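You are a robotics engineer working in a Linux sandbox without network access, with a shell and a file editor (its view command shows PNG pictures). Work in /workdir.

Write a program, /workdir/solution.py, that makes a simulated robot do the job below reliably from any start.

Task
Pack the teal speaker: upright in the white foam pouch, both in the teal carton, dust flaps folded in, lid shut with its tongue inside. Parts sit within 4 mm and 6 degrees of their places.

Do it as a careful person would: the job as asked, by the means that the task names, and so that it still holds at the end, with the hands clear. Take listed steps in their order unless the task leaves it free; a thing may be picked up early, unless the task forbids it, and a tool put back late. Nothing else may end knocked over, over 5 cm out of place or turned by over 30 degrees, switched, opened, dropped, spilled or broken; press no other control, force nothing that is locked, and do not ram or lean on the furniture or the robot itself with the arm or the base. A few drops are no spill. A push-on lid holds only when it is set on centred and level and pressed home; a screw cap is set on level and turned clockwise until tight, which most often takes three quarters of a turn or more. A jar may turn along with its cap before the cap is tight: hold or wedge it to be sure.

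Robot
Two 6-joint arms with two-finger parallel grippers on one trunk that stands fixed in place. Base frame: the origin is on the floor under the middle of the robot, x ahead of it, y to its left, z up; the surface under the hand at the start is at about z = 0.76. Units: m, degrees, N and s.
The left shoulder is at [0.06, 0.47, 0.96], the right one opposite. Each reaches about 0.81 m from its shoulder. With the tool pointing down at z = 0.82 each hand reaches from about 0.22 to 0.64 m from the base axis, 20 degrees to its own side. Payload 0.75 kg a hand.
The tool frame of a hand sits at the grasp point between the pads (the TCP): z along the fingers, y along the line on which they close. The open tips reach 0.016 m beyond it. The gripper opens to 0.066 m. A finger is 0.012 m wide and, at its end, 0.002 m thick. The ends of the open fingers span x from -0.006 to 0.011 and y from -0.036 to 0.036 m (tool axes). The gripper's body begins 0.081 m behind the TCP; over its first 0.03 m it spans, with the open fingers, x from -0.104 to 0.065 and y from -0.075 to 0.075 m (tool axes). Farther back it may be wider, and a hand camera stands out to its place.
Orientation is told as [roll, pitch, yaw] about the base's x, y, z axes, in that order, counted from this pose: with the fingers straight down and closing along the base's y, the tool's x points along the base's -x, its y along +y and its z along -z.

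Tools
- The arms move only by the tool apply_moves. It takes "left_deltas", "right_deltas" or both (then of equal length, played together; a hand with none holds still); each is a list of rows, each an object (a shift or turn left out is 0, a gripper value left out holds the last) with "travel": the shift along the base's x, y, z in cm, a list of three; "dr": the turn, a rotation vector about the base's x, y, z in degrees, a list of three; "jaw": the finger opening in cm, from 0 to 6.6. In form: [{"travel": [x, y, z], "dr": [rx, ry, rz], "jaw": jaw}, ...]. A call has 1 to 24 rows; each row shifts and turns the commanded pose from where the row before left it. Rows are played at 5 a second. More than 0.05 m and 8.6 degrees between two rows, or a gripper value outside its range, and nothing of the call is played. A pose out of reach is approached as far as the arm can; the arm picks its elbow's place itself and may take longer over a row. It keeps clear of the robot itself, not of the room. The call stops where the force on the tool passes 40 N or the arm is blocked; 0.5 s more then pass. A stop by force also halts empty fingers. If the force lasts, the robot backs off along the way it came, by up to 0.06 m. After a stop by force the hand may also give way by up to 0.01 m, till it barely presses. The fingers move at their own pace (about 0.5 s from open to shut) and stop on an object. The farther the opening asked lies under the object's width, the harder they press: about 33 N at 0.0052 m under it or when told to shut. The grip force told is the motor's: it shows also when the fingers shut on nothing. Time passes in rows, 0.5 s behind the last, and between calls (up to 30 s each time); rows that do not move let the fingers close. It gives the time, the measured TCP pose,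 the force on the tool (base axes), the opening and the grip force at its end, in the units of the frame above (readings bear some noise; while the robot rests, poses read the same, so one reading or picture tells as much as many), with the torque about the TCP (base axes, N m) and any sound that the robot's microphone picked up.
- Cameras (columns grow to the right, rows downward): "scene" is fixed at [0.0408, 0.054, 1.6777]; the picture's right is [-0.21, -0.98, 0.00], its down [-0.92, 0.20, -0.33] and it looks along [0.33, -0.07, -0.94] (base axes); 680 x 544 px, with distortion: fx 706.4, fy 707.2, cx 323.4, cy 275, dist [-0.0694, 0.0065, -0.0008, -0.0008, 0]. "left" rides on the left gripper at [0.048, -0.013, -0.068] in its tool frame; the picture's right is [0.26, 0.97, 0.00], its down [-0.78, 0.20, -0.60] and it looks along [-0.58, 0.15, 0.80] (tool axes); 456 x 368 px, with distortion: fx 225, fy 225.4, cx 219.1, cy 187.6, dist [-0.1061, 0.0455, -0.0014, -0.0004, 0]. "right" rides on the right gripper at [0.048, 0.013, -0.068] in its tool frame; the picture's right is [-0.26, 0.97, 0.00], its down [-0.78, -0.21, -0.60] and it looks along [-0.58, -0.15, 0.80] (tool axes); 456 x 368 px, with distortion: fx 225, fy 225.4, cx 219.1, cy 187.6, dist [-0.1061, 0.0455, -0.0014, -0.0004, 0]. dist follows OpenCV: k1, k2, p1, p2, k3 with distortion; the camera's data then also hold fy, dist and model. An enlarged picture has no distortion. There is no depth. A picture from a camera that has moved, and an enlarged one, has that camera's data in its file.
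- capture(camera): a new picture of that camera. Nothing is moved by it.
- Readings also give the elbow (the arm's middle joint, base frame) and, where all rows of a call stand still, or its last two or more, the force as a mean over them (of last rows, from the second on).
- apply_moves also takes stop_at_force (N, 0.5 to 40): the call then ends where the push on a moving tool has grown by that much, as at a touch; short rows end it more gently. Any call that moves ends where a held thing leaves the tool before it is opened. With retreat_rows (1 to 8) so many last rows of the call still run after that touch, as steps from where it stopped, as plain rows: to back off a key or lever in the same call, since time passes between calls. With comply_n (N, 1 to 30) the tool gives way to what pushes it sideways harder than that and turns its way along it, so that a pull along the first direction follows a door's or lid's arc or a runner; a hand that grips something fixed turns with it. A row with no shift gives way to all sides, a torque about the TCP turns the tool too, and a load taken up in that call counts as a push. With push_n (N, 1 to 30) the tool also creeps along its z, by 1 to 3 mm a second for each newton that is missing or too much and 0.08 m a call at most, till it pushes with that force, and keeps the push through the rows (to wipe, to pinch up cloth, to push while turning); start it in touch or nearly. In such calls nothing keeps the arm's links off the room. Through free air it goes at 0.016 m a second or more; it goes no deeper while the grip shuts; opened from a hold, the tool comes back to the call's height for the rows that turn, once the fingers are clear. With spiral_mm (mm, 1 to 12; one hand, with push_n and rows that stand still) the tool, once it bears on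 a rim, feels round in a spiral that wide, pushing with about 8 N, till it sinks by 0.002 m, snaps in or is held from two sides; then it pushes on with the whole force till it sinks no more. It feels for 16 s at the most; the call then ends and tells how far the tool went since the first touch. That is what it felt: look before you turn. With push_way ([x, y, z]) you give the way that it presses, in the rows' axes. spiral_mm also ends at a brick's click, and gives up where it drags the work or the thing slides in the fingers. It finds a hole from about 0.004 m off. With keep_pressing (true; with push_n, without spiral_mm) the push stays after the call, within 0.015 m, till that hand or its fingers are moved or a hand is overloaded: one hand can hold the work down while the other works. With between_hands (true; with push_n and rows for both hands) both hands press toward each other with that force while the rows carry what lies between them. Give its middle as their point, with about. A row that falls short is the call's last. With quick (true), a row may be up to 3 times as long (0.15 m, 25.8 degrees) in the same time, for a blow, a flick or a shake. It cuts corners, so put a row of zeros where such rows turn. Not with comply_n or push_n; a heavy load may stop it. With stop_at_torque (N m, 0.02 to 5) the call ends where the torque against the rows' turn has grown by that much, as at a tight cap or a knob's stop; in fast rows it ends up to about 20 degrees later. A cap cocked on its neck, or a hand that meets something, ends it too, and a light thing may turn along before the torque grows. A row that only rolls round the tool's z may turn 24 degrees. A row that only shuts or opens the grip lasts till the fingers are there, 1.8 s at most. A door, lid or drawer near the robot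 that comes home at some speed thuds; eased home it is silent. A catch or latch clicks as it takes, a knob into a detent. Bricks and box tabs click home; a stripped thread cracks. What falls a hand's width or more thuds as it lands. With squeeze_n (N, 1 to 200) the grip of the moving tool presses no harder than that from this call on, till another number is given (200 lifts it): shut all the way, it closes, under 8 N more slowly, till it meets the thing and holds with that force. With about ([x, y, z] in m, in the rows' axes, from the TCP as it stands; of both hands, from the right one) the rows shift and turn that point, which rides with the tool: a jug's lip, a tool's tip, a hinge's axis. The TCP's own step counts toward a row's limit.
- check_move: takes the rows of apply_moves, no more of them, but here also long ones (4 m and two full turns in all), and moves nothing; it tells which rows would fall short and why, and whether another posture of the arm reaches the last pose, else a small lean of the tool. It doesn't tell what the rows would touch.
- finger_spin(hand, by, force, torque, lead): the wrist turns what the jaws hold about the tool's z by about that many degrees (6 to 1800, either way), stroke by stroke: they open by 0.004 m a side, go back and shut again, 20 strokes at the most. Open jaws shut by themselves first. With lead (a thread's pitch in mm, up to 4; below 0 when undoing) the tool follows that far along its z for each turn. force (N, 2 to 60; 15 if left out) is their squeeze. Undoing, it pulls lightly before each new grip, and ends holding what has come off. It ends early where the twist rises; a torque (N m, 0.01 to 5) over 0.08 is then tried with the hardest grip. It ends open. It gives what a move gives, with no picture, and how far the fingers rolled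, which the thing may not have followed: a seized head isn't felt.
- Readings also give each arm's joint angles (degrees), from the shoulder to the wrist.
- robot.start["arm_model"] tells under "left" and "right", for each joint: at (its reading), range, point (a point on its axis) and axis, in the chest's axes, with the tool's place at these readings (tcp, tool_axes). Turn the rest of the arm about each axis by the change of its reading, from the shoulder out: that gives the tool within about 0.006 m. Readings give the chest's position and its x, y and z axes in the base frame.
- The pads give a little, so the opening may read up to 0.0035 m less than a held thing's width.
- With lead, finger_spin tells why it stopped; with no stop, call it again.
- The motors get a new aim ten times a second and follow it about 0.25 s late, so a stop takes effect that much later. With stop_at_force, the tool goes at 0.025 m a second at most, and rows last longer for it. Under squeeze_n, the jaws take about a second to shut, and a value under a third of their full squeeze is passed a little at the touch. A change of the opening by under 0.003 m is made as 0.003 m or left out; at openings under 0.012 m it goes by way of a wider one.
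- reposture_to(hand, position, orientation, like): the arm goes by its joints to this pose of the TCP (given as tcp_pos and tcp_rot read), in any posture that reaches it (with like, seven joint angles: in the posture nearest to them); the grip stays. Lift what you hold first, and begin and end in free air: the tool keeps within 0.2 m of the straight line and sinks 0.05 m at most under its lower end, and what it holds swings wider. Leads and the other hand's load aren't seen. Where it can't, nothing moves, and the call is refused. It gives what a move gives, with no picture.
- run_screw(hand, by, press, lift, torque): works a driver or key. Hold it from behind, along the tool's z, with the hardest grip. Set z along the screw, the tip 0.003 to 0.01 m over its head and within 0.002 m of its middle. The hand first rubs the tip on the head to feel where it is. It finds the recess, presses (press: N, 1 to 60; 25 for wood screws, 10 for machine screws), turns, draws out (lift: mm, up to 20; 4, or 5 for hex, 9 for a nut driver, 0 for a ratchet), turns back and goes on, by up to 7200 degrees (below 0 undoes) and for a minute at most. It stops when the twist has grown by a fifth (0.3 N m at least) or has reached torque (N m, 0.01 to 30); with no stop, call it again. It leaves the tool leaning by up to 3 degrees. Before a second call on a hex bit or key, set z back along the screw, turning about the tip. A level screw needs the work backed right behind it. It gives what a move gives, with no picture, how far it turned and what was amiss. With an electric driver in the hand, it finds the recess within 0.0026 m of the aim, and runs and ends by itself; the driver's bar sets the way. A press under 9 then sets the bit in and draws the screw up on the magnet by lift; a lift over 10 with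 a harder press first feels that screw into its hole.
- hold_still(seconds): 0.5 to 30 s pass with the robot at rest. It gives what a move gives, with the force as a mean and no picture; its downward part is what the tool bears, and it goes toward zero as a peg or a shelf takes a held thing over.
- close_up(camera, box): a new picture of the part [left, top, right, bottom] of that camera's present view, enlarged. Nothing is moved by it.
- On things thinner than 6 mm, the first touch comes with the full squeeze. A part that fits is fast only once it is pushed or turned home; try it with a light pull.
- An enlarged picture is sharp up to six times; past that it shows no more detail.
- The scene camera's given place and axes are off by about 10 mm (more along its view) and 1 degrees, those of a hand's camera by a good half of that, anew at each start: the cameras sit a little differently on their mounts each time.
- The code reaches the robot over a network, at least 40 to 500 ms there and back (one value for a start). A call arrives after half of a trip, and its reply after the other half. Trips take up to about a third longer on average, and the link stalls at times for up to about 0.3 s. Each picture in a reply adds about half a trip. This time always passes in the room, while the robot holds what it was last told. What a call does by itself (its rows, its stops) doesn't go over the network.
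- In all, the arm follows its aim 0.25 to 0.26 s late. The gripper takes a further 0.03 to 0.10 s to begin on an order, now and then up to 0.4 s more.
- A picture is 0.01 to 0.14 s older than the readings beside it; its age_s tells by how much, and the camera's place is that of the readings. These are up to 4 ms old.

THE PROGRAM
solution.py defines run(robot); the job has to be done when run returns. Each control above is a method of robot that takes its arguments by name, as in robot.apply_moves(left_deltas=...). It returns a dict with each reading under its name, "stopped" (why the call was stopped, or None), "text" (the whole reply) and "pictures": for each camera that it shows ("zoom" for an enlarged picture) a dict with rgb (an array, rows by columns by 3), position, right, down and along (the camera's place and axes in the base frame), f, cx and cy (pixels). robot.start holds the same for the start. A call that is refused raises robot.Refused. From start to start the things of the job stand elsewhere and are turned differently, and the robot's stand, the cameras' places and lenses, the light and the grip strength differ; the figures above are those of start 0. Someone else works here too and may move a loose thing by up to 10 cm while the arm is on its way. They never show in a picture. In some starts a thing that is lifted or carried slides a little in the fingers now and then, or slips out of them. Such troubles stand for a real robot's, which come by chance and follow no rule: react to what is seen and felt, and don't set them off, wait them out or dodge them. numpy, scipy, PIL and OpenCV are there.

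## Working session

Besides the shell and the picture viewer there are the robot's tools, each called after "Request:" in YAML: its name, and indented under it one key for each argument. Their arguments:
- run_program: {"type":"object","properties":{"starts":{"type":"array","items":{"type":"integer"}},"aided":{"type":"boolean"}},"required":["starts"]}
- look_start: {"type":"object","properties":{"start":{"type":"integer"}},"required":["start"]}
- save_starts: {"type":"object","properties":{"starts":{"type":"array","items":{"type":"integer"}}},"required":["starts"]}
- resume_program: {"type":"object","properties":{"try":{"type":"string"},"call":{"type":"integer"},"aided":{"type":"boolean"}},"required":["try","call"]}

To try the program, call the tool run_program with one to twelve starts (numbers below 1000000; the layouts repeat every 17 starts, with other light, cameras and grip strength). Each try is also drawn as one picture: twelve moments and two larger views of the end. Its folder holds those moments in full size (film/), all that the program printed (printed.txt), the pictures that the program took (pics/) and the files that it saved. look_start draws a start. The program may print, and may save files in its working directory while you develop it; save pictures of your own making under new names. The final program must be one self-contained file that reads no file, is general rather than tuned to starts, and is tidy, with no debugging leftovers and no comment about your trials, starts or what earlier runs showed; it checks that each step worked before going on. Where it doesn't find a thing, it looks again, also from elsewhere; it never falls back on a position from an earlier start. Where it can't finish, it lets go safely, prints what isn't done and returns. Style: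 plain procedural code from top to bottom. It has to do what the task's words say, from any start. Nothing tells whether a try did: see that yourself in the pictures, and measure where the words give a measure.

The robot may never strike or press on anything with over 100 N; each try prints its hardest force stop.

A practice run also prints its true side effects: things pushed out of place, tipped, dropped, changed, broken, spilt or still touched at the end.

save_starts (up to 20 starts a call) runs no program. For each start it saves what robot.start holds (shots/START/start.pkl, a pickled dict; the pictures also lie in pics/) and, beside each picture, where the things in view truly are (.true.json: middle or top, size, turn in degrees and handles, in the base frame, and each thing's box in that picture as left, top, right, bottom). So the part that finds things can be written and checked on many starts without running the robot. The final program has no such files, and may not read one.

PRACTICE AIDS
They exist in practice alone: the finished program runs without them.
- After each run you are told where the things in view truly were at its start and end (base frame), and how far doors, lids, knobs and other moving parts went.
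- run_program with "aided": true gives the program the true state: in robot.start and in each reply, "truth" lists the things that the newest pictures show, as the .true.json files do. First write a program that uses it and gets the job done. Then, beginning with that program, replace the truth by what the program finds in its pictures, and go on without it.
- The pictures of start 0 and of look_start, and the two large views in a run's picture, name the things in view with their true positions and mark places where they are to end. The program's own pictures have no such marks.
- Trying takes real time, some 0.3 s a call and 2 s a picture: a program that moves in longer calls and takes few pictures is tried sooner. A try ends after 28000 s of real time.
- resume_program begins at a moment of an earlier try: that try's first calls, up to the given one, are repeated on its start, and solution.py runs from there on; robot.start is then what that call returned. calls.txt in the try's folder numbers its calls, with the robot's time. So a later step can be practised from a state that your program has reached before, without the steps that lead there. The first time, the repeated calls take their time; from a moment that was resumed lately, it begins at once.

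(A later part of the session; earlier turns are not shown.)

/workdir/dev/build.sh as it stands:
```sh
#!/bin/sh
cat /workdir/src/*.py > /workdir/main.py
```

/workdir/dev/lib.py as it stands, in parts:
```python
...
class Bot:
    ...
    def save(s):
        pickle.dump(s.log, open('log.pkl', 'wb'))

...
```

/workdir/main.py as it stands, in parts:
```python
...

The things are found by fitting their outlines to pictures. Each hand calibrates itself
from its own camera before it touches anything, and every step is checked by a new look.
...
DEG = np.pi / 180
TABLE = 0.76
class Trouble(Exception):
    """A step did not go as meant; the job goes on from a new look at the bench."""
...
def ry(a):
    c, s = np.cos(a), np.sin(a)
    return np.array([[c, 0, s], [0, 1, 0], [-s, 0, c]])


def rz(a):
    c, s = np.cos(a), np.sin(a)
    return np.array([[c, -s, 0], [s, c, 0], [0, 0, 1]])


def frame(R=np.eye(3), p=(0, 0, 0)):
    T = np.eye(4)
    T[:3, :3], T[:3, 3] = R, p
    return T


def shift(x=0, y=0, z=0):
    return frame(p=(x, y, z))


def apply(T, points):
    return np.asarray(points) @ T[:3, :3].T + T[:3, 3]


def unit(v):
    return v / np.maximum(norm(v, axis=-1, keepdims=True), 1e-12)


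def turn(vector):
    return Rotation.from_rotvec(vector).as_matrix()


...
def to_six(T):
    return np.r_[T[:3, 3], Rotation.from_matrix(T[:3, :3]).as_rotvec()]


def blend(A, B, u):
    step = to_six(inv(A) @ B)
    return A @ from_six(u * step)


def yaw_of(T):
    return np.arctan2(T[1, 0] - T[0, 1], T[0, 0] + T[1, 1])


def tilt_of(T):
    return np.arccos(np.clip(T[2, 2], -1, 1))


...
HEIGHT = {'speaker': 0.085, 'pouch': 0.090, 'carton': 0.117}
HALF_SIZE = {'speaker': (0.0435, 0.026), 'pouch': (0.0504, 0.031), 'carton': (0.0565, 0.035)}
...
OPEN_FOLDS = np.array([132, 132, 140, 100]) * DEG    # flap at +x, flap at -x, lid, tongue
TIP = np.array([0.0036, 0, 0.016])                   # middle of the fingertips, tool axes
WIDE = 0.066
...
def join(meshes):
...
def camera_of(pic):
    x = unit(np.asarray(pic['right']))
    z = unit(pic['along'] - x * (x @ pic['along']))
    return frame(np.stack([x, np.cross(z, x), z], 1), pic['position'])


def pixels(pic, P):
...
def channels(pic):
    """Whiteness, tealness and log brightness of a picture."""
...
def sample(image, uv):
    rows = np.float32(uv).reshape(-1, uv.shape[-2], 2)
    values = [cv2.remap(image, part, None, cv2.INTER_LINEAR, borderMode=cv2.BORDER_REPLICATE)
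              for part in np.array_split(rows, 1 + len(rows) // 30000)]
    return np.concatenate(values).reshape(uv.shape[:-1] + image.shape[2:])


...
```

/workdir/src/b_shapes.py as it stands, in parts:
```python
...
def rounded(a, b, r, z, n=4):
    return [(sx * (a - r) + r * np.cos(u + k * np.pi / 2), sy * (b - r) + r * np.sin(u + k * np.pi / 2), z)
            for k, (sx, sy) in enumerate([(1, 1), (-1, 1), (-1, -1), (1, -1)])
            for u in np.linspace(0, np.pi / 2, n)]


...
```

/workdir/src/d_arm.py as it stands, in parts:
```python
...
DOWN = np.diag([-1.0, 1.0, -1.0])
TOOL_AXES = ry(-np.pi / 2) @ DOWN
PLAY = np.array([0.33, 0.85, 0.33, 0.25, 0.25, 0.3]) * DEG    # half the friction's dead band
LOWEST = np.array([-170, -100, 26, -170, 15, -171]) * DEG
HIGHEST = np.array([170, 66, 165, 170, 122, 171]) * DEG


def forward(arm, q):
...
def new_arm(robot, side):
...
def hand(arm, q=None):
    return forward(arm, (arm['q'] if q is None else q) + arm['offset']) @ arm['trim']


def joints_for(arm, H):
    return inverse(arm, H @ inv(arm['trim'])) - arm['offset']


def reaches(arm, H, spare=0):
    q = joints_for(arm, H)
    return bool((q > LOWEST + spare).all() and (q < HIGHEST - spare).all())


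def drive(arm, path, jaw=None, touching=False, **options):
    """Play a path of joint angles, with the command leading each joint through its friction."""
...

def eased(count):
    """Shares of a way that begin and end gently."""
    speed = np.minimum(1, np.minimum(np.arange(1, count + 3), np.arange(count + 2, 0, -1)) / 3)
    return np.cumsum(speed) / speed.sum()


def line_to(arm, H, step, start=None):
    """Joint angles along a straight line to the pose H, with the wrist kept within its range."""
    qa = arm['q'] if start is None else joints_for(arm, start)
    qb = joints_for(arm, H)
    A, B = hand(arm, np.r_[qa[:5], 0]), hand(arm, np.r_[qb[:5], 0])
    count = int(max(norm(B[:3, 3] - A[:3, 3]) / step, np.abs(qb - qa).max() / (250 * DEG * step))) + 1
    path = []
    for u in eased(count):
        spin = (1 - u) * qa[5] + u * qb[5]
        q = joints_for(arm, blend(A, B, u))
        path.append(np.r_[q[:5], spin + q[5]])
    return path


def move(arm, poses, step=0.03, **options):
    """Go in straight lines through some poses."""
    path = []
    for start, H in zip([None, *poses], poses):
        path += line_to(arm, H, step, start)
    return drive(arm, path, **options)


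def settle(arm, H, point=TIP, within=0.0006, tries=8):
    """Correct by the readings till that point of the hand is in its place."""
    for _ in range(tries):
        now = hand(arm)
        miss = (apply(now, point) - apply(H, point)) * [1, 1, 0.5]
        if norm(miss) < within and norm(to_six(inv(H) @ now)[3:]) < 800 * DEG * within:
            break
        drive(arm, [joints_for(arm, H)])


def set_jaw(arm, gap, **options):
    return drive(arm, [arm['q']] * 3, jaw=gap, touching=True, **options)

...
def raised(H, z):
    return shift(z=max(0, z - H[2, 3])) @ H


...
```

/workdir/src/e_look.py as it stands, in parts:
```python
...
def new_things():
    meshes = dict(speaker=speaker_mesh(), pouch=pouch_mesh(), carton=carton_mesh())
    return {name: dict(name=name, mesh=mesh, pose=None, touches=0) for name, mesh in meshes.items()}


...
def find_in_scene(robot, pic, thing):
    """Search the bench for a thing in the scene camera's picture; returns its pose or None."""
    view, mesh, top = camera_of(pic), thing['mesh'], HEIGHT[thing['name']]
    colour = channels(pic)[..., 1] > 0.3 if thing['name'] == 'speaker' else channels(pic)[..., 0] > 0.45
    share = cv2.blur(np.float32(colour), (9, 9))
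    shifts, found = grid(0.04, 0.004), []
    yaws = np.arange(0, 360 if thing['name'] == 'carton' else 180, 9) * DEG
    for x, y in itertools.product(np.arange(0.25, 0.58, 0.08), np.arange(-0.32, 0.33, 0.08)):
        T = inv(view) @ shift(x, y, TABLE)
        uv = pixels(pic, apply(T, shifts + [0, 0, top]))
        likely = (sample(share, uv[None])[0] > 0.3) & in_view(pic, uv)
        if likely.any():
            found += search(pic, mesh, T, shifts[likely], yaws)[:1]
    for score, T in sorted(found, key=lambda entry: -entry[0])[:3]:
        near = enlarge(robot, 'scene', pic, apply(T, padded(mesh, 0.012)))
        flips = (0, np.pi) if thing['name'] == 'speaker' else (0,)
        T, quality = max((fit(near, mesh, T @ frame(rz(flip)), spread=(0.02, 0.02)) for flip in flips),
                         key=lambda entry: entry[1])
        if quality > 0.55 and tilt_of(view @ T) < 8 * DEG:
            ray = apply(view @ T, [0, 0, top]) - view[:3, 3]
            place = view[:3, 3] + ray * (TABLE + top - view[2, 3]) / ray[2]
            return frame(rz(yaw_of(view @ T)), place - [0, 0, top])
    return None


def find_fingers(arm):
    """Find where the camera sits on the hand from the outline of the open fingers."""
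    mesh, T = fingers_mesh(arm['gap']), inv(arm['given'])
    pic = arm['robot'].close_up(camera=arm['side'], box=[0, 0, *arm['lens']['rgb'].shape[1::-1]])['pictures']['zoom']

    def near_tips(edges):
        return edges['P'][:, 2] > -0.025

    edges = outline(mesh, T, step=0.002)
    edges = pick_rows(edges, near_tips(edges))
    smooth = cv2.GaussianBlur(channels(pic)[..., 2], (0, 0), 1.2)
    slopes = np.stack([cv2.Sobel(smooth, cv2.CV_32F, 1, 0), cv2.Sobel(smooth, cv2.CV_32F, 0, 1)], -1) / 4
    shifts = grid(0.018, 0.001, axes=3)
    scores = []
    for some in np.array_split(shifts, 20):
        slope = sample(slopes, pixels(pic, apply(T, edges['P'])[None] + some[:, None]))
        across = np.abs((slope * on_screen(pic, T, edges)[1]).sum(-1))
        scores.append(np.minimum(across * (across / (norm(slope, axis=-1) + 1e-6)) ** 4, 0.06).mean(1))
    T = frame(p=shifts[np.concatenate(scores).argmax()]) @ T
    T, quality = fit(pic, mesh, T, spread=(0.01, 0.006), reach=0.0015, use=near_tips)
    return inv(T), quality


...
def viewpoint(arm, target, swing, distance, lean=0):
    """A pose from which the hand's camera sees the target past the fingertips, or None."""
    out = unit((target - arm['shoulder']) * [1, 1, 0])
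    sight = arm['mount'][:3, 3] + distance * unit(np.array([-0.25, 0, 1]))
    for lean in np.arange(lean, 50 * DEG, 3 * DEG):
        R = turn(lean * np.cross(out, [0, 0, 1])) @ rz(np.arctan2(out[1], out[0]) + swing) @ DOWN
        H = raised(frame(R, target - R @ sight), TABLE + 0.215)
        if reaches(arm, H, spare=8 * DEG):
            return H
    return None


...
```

```bash
cd /workdir; python3 - <<'EOF'
import re
p='src/d_arm.py'; s=open(p).read()
s=s.replace("PLAY = np.array([0.33, 0.85, 0.33, 0.25, 0.25, 0.3]) * DEG    # half the friction's dead band","PLAY = np.array([0.24, 0.85, 0.15, 0.08, 0.22, 0.14]) * DEG    # half the friction's dead band")
s=s[:s.index('def eased(count):')]+'''def eased(count):
    """Shares of a way that begin and end gently."""
    speed = np.minimum(1, np.minimum(np.arange(1, count + 3), np.arange(count + 2, 0, -1)) / 3)
    return np.cumsum(speed) / speed.sum()


def line_to(arm, H, step, start=None):
    """Joint angles along a straight line to the pose H, with the wrist kept within its range."""
    qa = arm['q'] if start is None else joints_for(arm, start)
    qb = joints_for(arm, H)
    A, B = hand(arm, np.r_[qa[:5], 0]), hand(arm, np.r_[qb[:5], 0])
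    length = max(norm(B[:3, 3] - A[:3, 3]) / step, np.abs(qb - qa).max() / (250 * DEG * step))
    path = []
    for u in eased(int(length) + 1) if length > 0.05 else ():
        spin = (1 - u) * qa[5] + u * qb[5]
        q = joints_for(arm, blend(A, B, u))
        path.append(np.r_[q[:5], spin + q[5]])
    return path


def move(arm, poses, step=0.03, **options):
    """Go in straight lines through some poses."""
    path = []
    for start, H in zip([None, *poses], poses):
        path += line_to(arm, H, step, start)
    return drive(arm, path or [arm['q']], **options)


def settle(arm, H, point, within=0.001):
    """Correct by the readings till that point of the hand is in its place."""
    for _ in range(6):
        now = hand(arm)
        miss = (apply(now, point) - apply(H, point)) * [1, 1, 0.5]
        if norm(miss) < within and norm(to_six(inv(H) @ now)[3:]) < 700 * DEG * within:
            break
        drive(arm, [joints_for(arm, H)])


def set_jaw(arm, gap, **options):
    return drive(arm, [arm['q']] * 2, jaw=gap, touching=True, **options)


def leaned(arm, H, point, most, spare=0):
    """The pose leaned about a point of the hand as little as the arm's reach needs, or None."""
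    pivot = apply(H, point)
    axis = unit(np.cross(pivot - arm['shoulder'], [0, 0, 1]))
    for lean in np.linspace(0, most, int(most / (1.5 * DEG)) + 2):
        pose = frame(turn(lean * axis), pivot) @ frame(p=-pivot) @ H
        if joints_for(arm, pose)[2] > LOWEST[2] + spare:
            return pose if reaches(arm, pose, spare) else None
    return None


def within_reach(arm, H, point, most):
    pose = leaned(arm, H, point, most)
    if pose is None:
        raise Trouble('the %s arm does not reach its work' % arm['side'])
    return pose


def lowest_point(arm):
    """The foot of what the hand holds, or else its fingertips."""
    return arm['hold'][:3, 3] if arm['held'] else TIP


def lifted(arm, H, height):
    """The pose raised till its lowest point is that high over the bench."""
    point = lowest_point(arm)
    H = shift(z=max(0, TABLE + height - apply(H, point)[2])) @ H
    pose = leaned(arm, H, point, 40 * DEG)
    return H if pose is None else pose


def park(arm):
    """Take the hand out of the way and out of the scene camera's view of the work."""
    H = frame(DOWN, [0.30, 0.50 * np.sign(arm['shoulder'][1]), 1.05])
    if norm(hand(arm)[:3, 3] - H[:3, 3]) > 0.03:
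        move(arm, [lifted(arm, hand(arm), OVER_ALL), H], step=0.045, jaw=None if arm['held'] else WIDE)


'''
s=s.replace("HIGHEST = np.array([170, 66, 165, 170, 122, 171]) * DEG\n","HIGHEST = np.array([170, 66, 165, 170, 122, 171]) * DEG\nOVER_ALL = 0.20                                                 # a height over all things\n")
open(p,'w').write(s)

p='src/e_look.py'; s=open(p).read()
s=s.replace('''    return {name: dict(name=name, mesh=mesh, pose=None, touches=0) for name, mesh in meshes.items()}
''','''    things = {name: dict(name=name, pose=None, touches=0, contents=[]) for name in meshes}
    for name, mesh in meshes.items():
        shape(things[name], mesh)
    things['carton']['folds'] = OPEN_FOLDS.copy()
    return things


def shape(thing, shell):
    """Give a thing its mesh, with what it holds, and points along its edges to keep clear of."""
    ends = shell['V'][shell['E'][:, :2]]
    points = np.concatenate([ends[:, 0] + u * (ends[:, 1] - ends[:, 0]) for u in np.linspace(0, 1, 12)])
    points = points[np.unique(np.round(points / 0.008), axis=0, return_index=True)[1]]
    thing.update(shell=shell, mesh=join([shell, *thing['contents']]), points=points)
''')
s=s.replace('''    colour = channels(pic)[..., 1] > 0.3 if thing['name'] == 'speaker' else channels(pic)[..., 0] > 0.45
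    share = cv2.blur(np.float32(colour), (9, 9))
''','''    white, teal = channels(pic)[..., 0] > 0.45, channels(pic)[..., 1] > 0.3
    share = cv2.blur(np.float32(teal if thing['name'] == 'speaker' else white | teal), (9, 9))
''')
s=s.replace("flips = (0, np.pi) if thing['name'] == 'speaker' else (0,)","flips = (0,) if thing['name'] == 'carton' else (0, np.pi)")
s=s.replace("H = raised(frame(R, target - R @ sight), TABLE + 0.215)","H = frame(R, target - R @ sight)\n        H = shift(z=max(0, TABLE + OVER_ALL - apply(H, TIP)[2])) @ H")
open(p,'w').write(s)
EOF
cat > src/f_plan.py <<'EOF'
# ---------------------------------------------------------------- planning

GRIP_DEPTH = {'speaker': 0.013, 'pouch': 0.010}
HAND_BOXES = np.array([[(-0.006, -0.041, 0.004), (0.011, 0.041, 0.016)],        # fingers
                       [(-0.013, -0.050, -0.014), (0.014, 0.050, 0.004)],
                       [(-0.023, -0.062, -0.039), (0.019, 0.062, -0.014)],
                       [(-0.030, -0.075, -0.081), (0.026, 0.075, -0.039)],
                       [(0.020, -0.035, -0.100), (0.085, 0.035, -0.052)],       # camera
                       [(-0.104, -0.075, -0.200), (0.085, 0.075, -0.081)]])     # body
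FLIPS = (np.eye(4), frame(rz(np.pi)))


def obstacles(things, but=()):
    points = [apply(thing['pose'], thing['points']) for thing in things.values()
              if thing['pose'] is not None and thing['name'] not in but]
    return np.concatenate(points + [[(0, 0, 0)]])


def room(points, T, boxes):
    """The least distance from some points to boxes that stand at the pose T."""
    P = apply(inv(T), points)[:, None]
    return norm(np.maximum(np.maximum(boxes[:, 0] - P, P - boxes[:, 1]), 0), axis=2).min()


def box_of(thing):
    return np.array([[thing['mesh']['V'].min(0), thing['mesh']['V'].max(0)]])


def room_for(arm, points, H):
    """The room round a hand at the pose H and round what it holds."""
    load = room(points, H @ arm['hold'], box_of(arm['held'])) if arm['held'] else np.inf
    return min(load, room(points, H, HAND_BOXES))


def pose_cost(arm, points, H, point, most):
    """How awkward a working pose is; infinite where it is out of reach or too tight."""
    pose = leaned(arm, H, point, most, spare=2 * DEG) if norm(H[:2, 3] - arm['shoulder'][:2]) < 0.7 else None
    gap = -1 if pose is None else room(points, pose, HAND_BOXES)
    if gap < 0.004:
        return np.inf
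    q = joints_for(arm, pose)
    return (tilt_of(pose @ inv(H)) / (4 * DEG) + max(0, 0.02 - gap) / 0.004
            + max(0, 40 * DEG - q[2]) / (15 * DEG) + (q[5] / (120 * DEG)) ** 2)


def grips(arms, things, name):
    """The ways to hold a thing across its width, as (cost, arm, the thing's pose in the hand)."""
    thing = things[name]
    if thing['pose'] is None:
        return [(0, arm, arm['hold']) for arm in arms if arm['held'] is thing]
    points, found = obstacles(things, but=[name]), []
    middle = [0, box_of(thing)[0, :, 1].mean(), HEIGHT[name] - GRIP_DEPTH[name]]
    for arm, flip, pitch in itertools.product(arms, FLIPS, np.array([0, -10, 10, -20, 20]) * DEG):
        grip = frame(flip[:3, :3] @ ry(pitch) @ DOWN, middle) @ frame(p=-TIP)
        cost = pose_cost(arm, points, thing['pose'] @ grip, TIP, 5 * DEG) + abs(pitch) / (7 * DEG)
        found += [(cost, arm, inv(grip))] if cost < np.inf else []
    return found


def best_way(options, points, place, heights):
    """The cheapest of some grips to bring a thing down over a place, as (cost, arm, hold, flip)."""
    best = (np.inf, None, None, None)
    for (cost, arm, hold), flip in itertools.product(options, FLIPS):
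        for height, most in zip(heights, (3 * DEG, 0)):
            if cost < best[0]:
                cost += pose_cost(arm, points, place @ flip @ shift(z=height) @ inv(hold), hold[:3, 3], most)
        if cost < best[0]:
            best = (cost, arm, hold, flip)
    return best


def way_into(arms, things, name, container):
    rim = HEIGHT[container]
    return best_way(grips(arms, things, name), obstacles(things, but=[name, container]),
                    things[container]['pose'], (rim + 0.006, rim + GRIP_DEPTH[name] - HEIGHT[name]))


def transfers(things):
    return [pair for pair in (('speaker', 'pouch'), ('pouch', 'carton')) if pair[0] in things]


def hitch(arms, things):
    """How awkward the transfers that remain are; one that no arm can make counts heavily."""
    return sum(min(way_into(arms, things, *pair)[0], limit) for pair, limit in zip(transfers(things), (60, 25)))


def free_places(arms, things, name):
    """Free places for a thing on the bench, those that both arms reach well first."""
    points, found = obstacles(things, but=[name]) * [1, 1, 0] + [0, 0, TABLE], []
    for x, y, yaw in itertools.product(np.arange(0.26, 0.45, 0.02), np.arange(-0.2, 0.21, 0.02), range(0, 180, 30)):
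        place = frame(rz(yaw * DEG), [x, y, TABLE])
        gap = room(points, place, box_of(things[name]))
        far = max(norm((place[:3, 3] - arm['shoulder'])[:2]) for arm in arms)
        if gap > 0.02:
            found.append((max(far, 0.54) + max(0, 0.055 - gap) + 0.1 * abs(x - 0.3), place))
    return [place for _, place in sorted(found, key=lambda entry: entry[0])]


def way_aside(arms, things, name):
    """The best place to set a thing down for what follows, as (cost, arm, hold, place)."""
    options, points = grips(arms, things, name), obstacles(things, but=[name])
    best, tried = (np.inf, None, None, None), 0
    for place in free_places(arms, things, name) if options else ():
        cost, arm, hold, flip = best_way(options, points, place, (0.02, 0))
        if cost < np.inf:
            cost = cost / 2 + hitch(arms, dict(things, **{name: dict(things[name], pose=place)}))
            best, tried = min(best, (cost, arm, hold, place @ flip), key=lambda entry: entry[0]), tried + 1
        if tried > (12 if best[0] < 12 else 120):
            break
    return best


def next_move(arms, things):
    """What to carry next, as (name, arm, hold, goal); the goal is a container's name or a place."""
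    name, container = transfers(things)[0]
    held = [arm['held']['name'] for arm in arms if arm['held']]
    if held in ([], [name]):
        cost, arm, hold, _ = way_into(arms, things, name, container)
        moves = [(hitch(arms, things) if not held else cost, name, arm, hold, container)] if arm else []
    else:
        moves = []
    for other in held or [other for other in ('pouch', 'speaker') if other in things]:
        if not moves or min(move[0] for move in moves) > 12:
            cost, arm, hold, place = way_aside(arms, things, other)
            moves += [(cost + 6, other, arm, hold, place)] if arm else []
    if not moves:
        raise Trouble('no arm can bring the %s to the %s' % (name, container))
    return min(moves, key=lambda entry: entry[0])[1:]


EOF
cat > dev/plan_test.py <<'EOF'
import sys, json, pickle, time; sys.path.insert(0,'/workdir')
from main import *
class R: start = pickle.load(open('/workdir/shots/3/start.pkl','rb'))
arms = [new_arm(R, s) for s in ('left','right')]
N = {'teal carton': 'carton', 'white foam pouch': 'pouch', 'teal speaker': 'speaker'}
def layout(s):
    things = new_things()
    for t in json.load(open(f'/workdir/shots/{s}/pics/000_scene.true.json'))['things']:
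        if t['name'] in N: things[N[t['name']]]['pose'] = frame(rz(t['yaw']*DEG), [*t['centre'][:2], TABLE])
    return things
def play(things):
    o = ''; t0 = time.time()
    for k in range(6):
        if not transfers(things): break
        try: name, arm, hold, goal = next_move(arms, things)
        except Trouble as e: o += ' FAIL ' + str(e); break
        pitch = tilt_of(frame(DOWN) @ hold)/DEG
        if isinstance(goal, str):
            o += f" | {name[:3]}>{goal[:3]} {arm['side'][0]} p{pitch:.0f} c{way_into(arms, things, name, goal)[0]:.1f}"; del things[name]
        else:
            o += f" | {name[:3]}>({goal[0,3]:.2f},{goal[1,3]:+.2f},{yaw_of(goal)/DEG:.0f}) {arm['side'][0]} p{pitch:.0f}"; things[name]['pose'] = goal
    else: o += ' LOOP'
    return o + f' [{time.time()-t0:.1f}s]'
if __name__ == '__main__':
    for s in range(17): print(s, play(layout(s)))
EOF
sh dev/build.sh; python3 dev/plan_test.py
```

```text
0  | spe>pou r p0 c1.4 | pou>car l p20 c4.6 [0.1s]
1  | spe>pou r p0 c1.6 | pou>car l p10 c2.2 [0.1s]
2  | spe>(0.26,+0.06,-30) l p20 | spe>pou r p0 c1.4 | pou>car r p0 c1.3 [0.6s]
3  | pou>(0.26,-0.00,30) r p10 | spe>pou r p0 c2.9 | pou>car l p10 c2.6 [3.8s]
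4  | pou>(0.28,-0.02,90) r p10 | spe>pou r p0 c0.3 | pou>car l p0 c0.9 [0.4s]
5  | pou>(0.26,+0.04,-120) r p0 | spe>pou r p10 c2.5 | pou>car l p0 c1.9 [0.4s]
6  | pou>(0.26,-0.02,60) r p0 | spe>pou r p0 c0.5 | pou>car l p0 c1.1 [0.4s]
7  | pou>(0.40,-0.08,180) r p20 | spe>pou r p0 c5.2 | pou>car l p20 c8.9 [11.8s]
8  | pou>(0.26,-0.00,-90) r p0 | spe>pou r p10 c1.9 | pou>car l p0 c0.0 [0.4s]
9  | pou>(0.26,+0.04,30) r p0 | spe>pou r p0 c0.3 | pou>car l p0 c0.8 [0.5s]
10  | pou>(0.28,+0.02,-90) r p0 | spe>pou r p0 c0.5 | pou>car l p0 c0.1 [0.5s]
11  | spe>pou r p10 c2.1 | pou>car l p20 c8.2 [0.1s]
12  | spe>pou r p0 c1.6 | pou>car l p10 c2.0 [0.0s]
13  | spe>pou r p10 c2.6 | pou>car l p20 c3.0 [0.1s]
14  | pou>(0.26,-0.02,90) r p0 | spe>pou l p0 c1.4 | pou>car l p0 c0.0 [0.4s]
15  | spe>pou r p10 c7.3 | pou>car l p20 c3.9 [0.1s]
16  | pou>(0.28,-0.00,-120) r p20 | spe>pou r p0 c0.3 | pou>car l p0 c0.4 [0.4s]
```

```bash
cd /workdir; cat > dev/topview.py <<'EOF'
import sys, pickle; sys.path.insert(0,'/workdir')
from main import *
from PIL import Image
ims=[]
for s in map(int, sys.argv[2:]):
    pic = pickle.load(open(f'shots/{s}/start.pkl','rb'))['pictures']['scene']
    X, Y = np.meshgrid(np.arange(0.72,0.1,-0.002), np.arange(0.6,-0.6,-0.002), indexing='ij')
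    uv = pixels(pic, apply(inv(camera_of(pic)), np.stack([X,Y,0*X+TABLE],-1)))
    im = sample(pic['rgb'], uv).copy()
    for x in (0.2,0.3,0.4,0.5,0.6): r=int((0.72-x)/0.002); im[r,::4]=(255,255,0)
    for y in (-.4,-.2,0,.2,.4): c=int((0.6-y)/0.002); im[::4,c]=(255,255,0)
    cv2.putText(im,str(s),(5,20),0,0.7,(255,0,0),2); ims.append(im)
Image.fromarray(np.vstack([np.hstack(ims[i:i+2]) for i in range(0,len(ims),2)])).save(sys.argv[1])
EOF
python3 dev/topview.py /tmp/m.png 0 2 6 7 13 15
```

```text
(no output)
```

View /tmp/m.png

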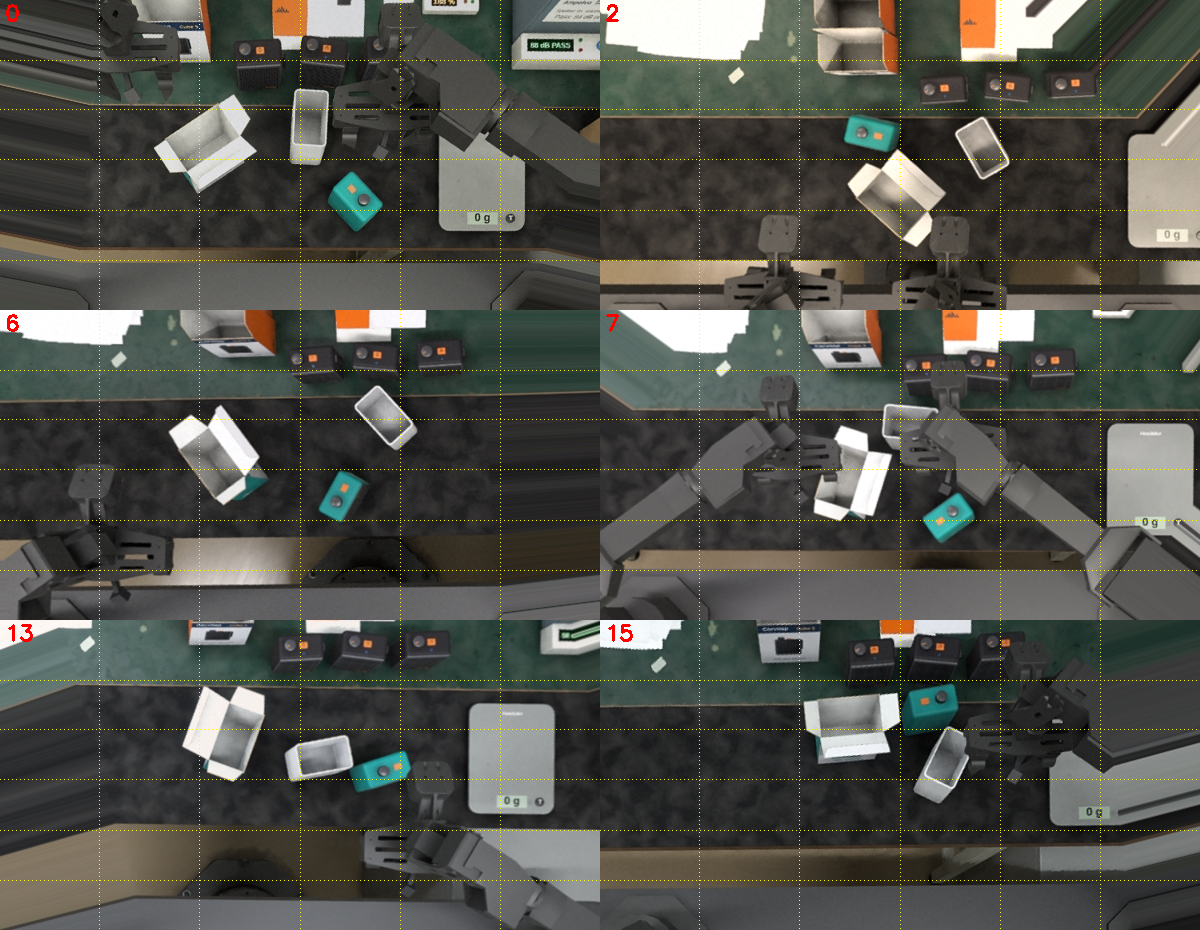

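```bash
cd /workdir
python3 - <<'EOF'
p='src/e_look.py'; s=open(p).read()
s=s.replace('''def find_fingers(arm):''','''def work_area(pic, things):
    """The corners of the patch of bench from its near edge to the farthest of the things."""
    feet = np.concatenate([apply(thing['pose'], rounded(*HALF_SIZE[name], 0, 0)) for name, thing in things.items()])
    low, high = feet.min(0)[:2], feet.max(0)[:2]
    x, y = np.meshgrid(low[0] - np.arange(-0.02, 0.2, 0.002), np.arange(low[1] - 0.05, high[1] + 0.05, 0.004))
    points = apply(inv(camera_of(pic)), np.stack([x, y, np.full_like(x, TABLE)], -1))
    red = sample(cv2.GaussianBlur(np.float32(pic['rgb'][..., 0]), (0, 0), 0.8), pixels(pic, points))
    other = np.abs(np.log((red + 10) / (np.quantile(red[:, :10], 0.3) + 10))) > 0.45
    edges = x[0, np.c_[other[:, :-1], np.ones(len(x))].argmax(1)][~other[:, :8].any(1)]
    low[0] = min(low[0], np.median(edges) + 0.03) if len(edges) > 10 else low[0]
    return low - [0, 0.02], high + [0, 0.02]


def find_fingers(arm):''')
open(p,'w').write(s)
p='src/f_plan.py'; s=open(p).read()
s=s.replace('''def free_places(arms, things, name):''','''def free_places(arms, things, area, name):''')
s=s.replace('''    for x, y, yaw in itertools.product(np.arange(0.26, 0.45, 0.02), np.arange(-0.2, 0.21, 0.02), range(0, 180, 30)):
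        place = frame(rz(yaw * DEG), [x, y, TABLE])
        gap = room(points, place, box_of(things[name]))
        far = max(norm((place[:3, 3] - arm['shoulder'])[:2]) for arm in arms)
        if gap > 0.02:
            found.append((max(far, 0.54) + max(0, 0.055 - gap) + 0.1 * abs(x - 0.3), place))
''','''    for yaw in np.arange(0, 180, 30) * DEG:
        half = np.abs(rz(yaw)[:2, :2]) @ HALF_SIZE[name]
        for x, y in itertools.product(*map(np.arange, area[0] + half, area[1] - half, (0.02, 0.02))):
            place = frame(rz(yaw), [x, y, TABLE])
            gap = room(points, place, box_of(things[name]))
            far = max(norm((place[:3, 3] - arm['shoulder'])[:2]) for arm in arms)
            if gap > 0.02:
                found.append((max(far, 0.54) + max(0, 0.055 - gap), place))
''')
s=s.replace("def way_aside(arms, things, name):","def way_aside(arms, things, area, name):").replace("free_places(arms, things, name) if","free_places(arms, things, area, name) if")
s=s.replace("def next_move(arms, things):","def next_move(arms, things, area):").replace("way_aside(arms, things, other)","way_aside(arms, things, area, other)")
open(p,'w').write(s)
p='dev/plan_test.py'; s=open(p).read()
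s=s.replace("def play(things):","def play(things, area):").replace("next_move(arms, things)","next_move(arms, things, area)")
s=s.replace("    for s in range(17): print(s, play(layout(s)))","""    for s in range(17):
        area = work_area(pickle.load(open(f'/workdir/shots/{s}/start.pkl','rb'))['pictures']['scene'], layout(s))
        print(s, np.round(area,2).ravel(), play(layout(s), area))""")
open(p,'w').write(s)
EOF
sh dev/build.sh; python3 dev/plan_test.py; python3 - <<'EOF'
import json
for s in range(17):
    t=json.load(open(f'/workdir/shots/{s}/pics/000_scene.true.json'))['things']
    print(s, [x['centre'][:2] for x in t if x['name']=='check scale'], sorted(x['centre'][0] for x in t if x['name']=='portable speaker')[:1], end='; ')
EOF
```

```text
0 [ 0.25 -0.19  0.49  0.24]  | spe>pou r p0 c1.4 | pou>car l p20 c4.6 [0.1s]
1 [ 0.33 -0.24  0.52  0.21]  | spe>pou r p0 c1.6 | pou>car l p10 c2.2 [0.1s]
2 [ 0.22 -0.24  0.51  0.11]  | spe>(0.25,+0.07,-90) l p20 | spe>pou r p0 c1.1 | pou>car r p0 c1.3 [2.1s]
3 [ 0.24 -0.28  0.49  0.19]  | spe>pou r p0 c2.7 | pou>(0.31,-0.05,0) r p0 | pou>car l p0 c0.6 [6.5s]
4 [ 0.27 -0.24  0.51  0.23]  | pou>(0.30,+0.01,90) r p10 | spe>pou r p0 c0.3 | pou>car l p0 c1.0 [0.4s]
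5 [ 0.29 -0.22  0.51  0.22]  | spe>pou r p10 c2.9 | pou>(0.34,-0.05,180) r p0 | pou>car l p0 c1.9 [4.6s]
6 [ 0.3  -0.25  0.56  0.21]  | spe>pou r p0 c0.5 | pou>(0.33,-0.04,90) r p0 | pou>car l p0 c1.7 [5.1s]
7 [ 0.23 -0.15  0.49  0.18]  | spe>pou r p20 c6.4 | pou>(0.26,-0.08,90) r p20 | pou>car l p0 c1.1 [4.2s]
8 [ 0.24 -0.23  0.5   0.26]  | pou>(0.27,-0.00,-90) r p0 | spe>pou r p10 c1.9 | pou>car l p0 c0.0 [0.4s]
9 [ 0.25 -0.21  0.5   0.16]  | pou>(0.28,+0.06,90) r p0 | spe>pou r p0 c1.3 | pou>car l p0 c0.4 [0.4s]
10 [ 0.29 -0.2   0.51  0.24]  | pou>(0.32,+0.01,-90) r p0 | spe>pou r p0 c0.5 | pou>car l p0 c0.1 [0.4s]
11 [ 0.24 -0.21  0.5   0.16]  | spe>pou r p10 c2.1 | pou>car l p20 c8.2 [0.1s]
12 [ 0.23 -0.25  0.49  0.25]  | spe>pou r p0 c1.6 | pou>car l p10 c2.0 [0.0s]
13 [ 0.34 -0.23  0.54  0.21]  | spe>pou r p10 c2.6 | pou>car l p20 c3.0 [0.1s]
14 [ 0.29 -0.25  0.48  0.24]  | pou>(0.32,-0.06,90) r p0 | spe>pou r p10 c1.7 | pou>car l p0 c1.1 [0.4s]
15 [ 0.3  -0.15  0.55  0.18]  | spe>pou r p10 c7.3 | pou>car l p20 c3.9 [0.1s]
16 [ 0.23 -0.22  0.49  0.21]  | pou>(0.26,+0.03,-90) r p20 | spe>pou r p0 c0.4 | pou>car l p0 c0.3 [0.4s]
0 [] []; 1 [[0.46, -0.43]] [0.66]; 2 [] [0.555]; 3 [] [0.555]; 4 [] []; 5 [] [0.61]; 6 [[0.41, -0.48]] []; 7 [] [0.56]; 8 [] [0.555]; 9 [] []; 10 [] [0.605]; 11 [] [0.555]; 12 [] [0.555]; 13 [] []; 14 [] [0.605]; 15 [] [0.61]; 16 [] [0.56]; 
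```

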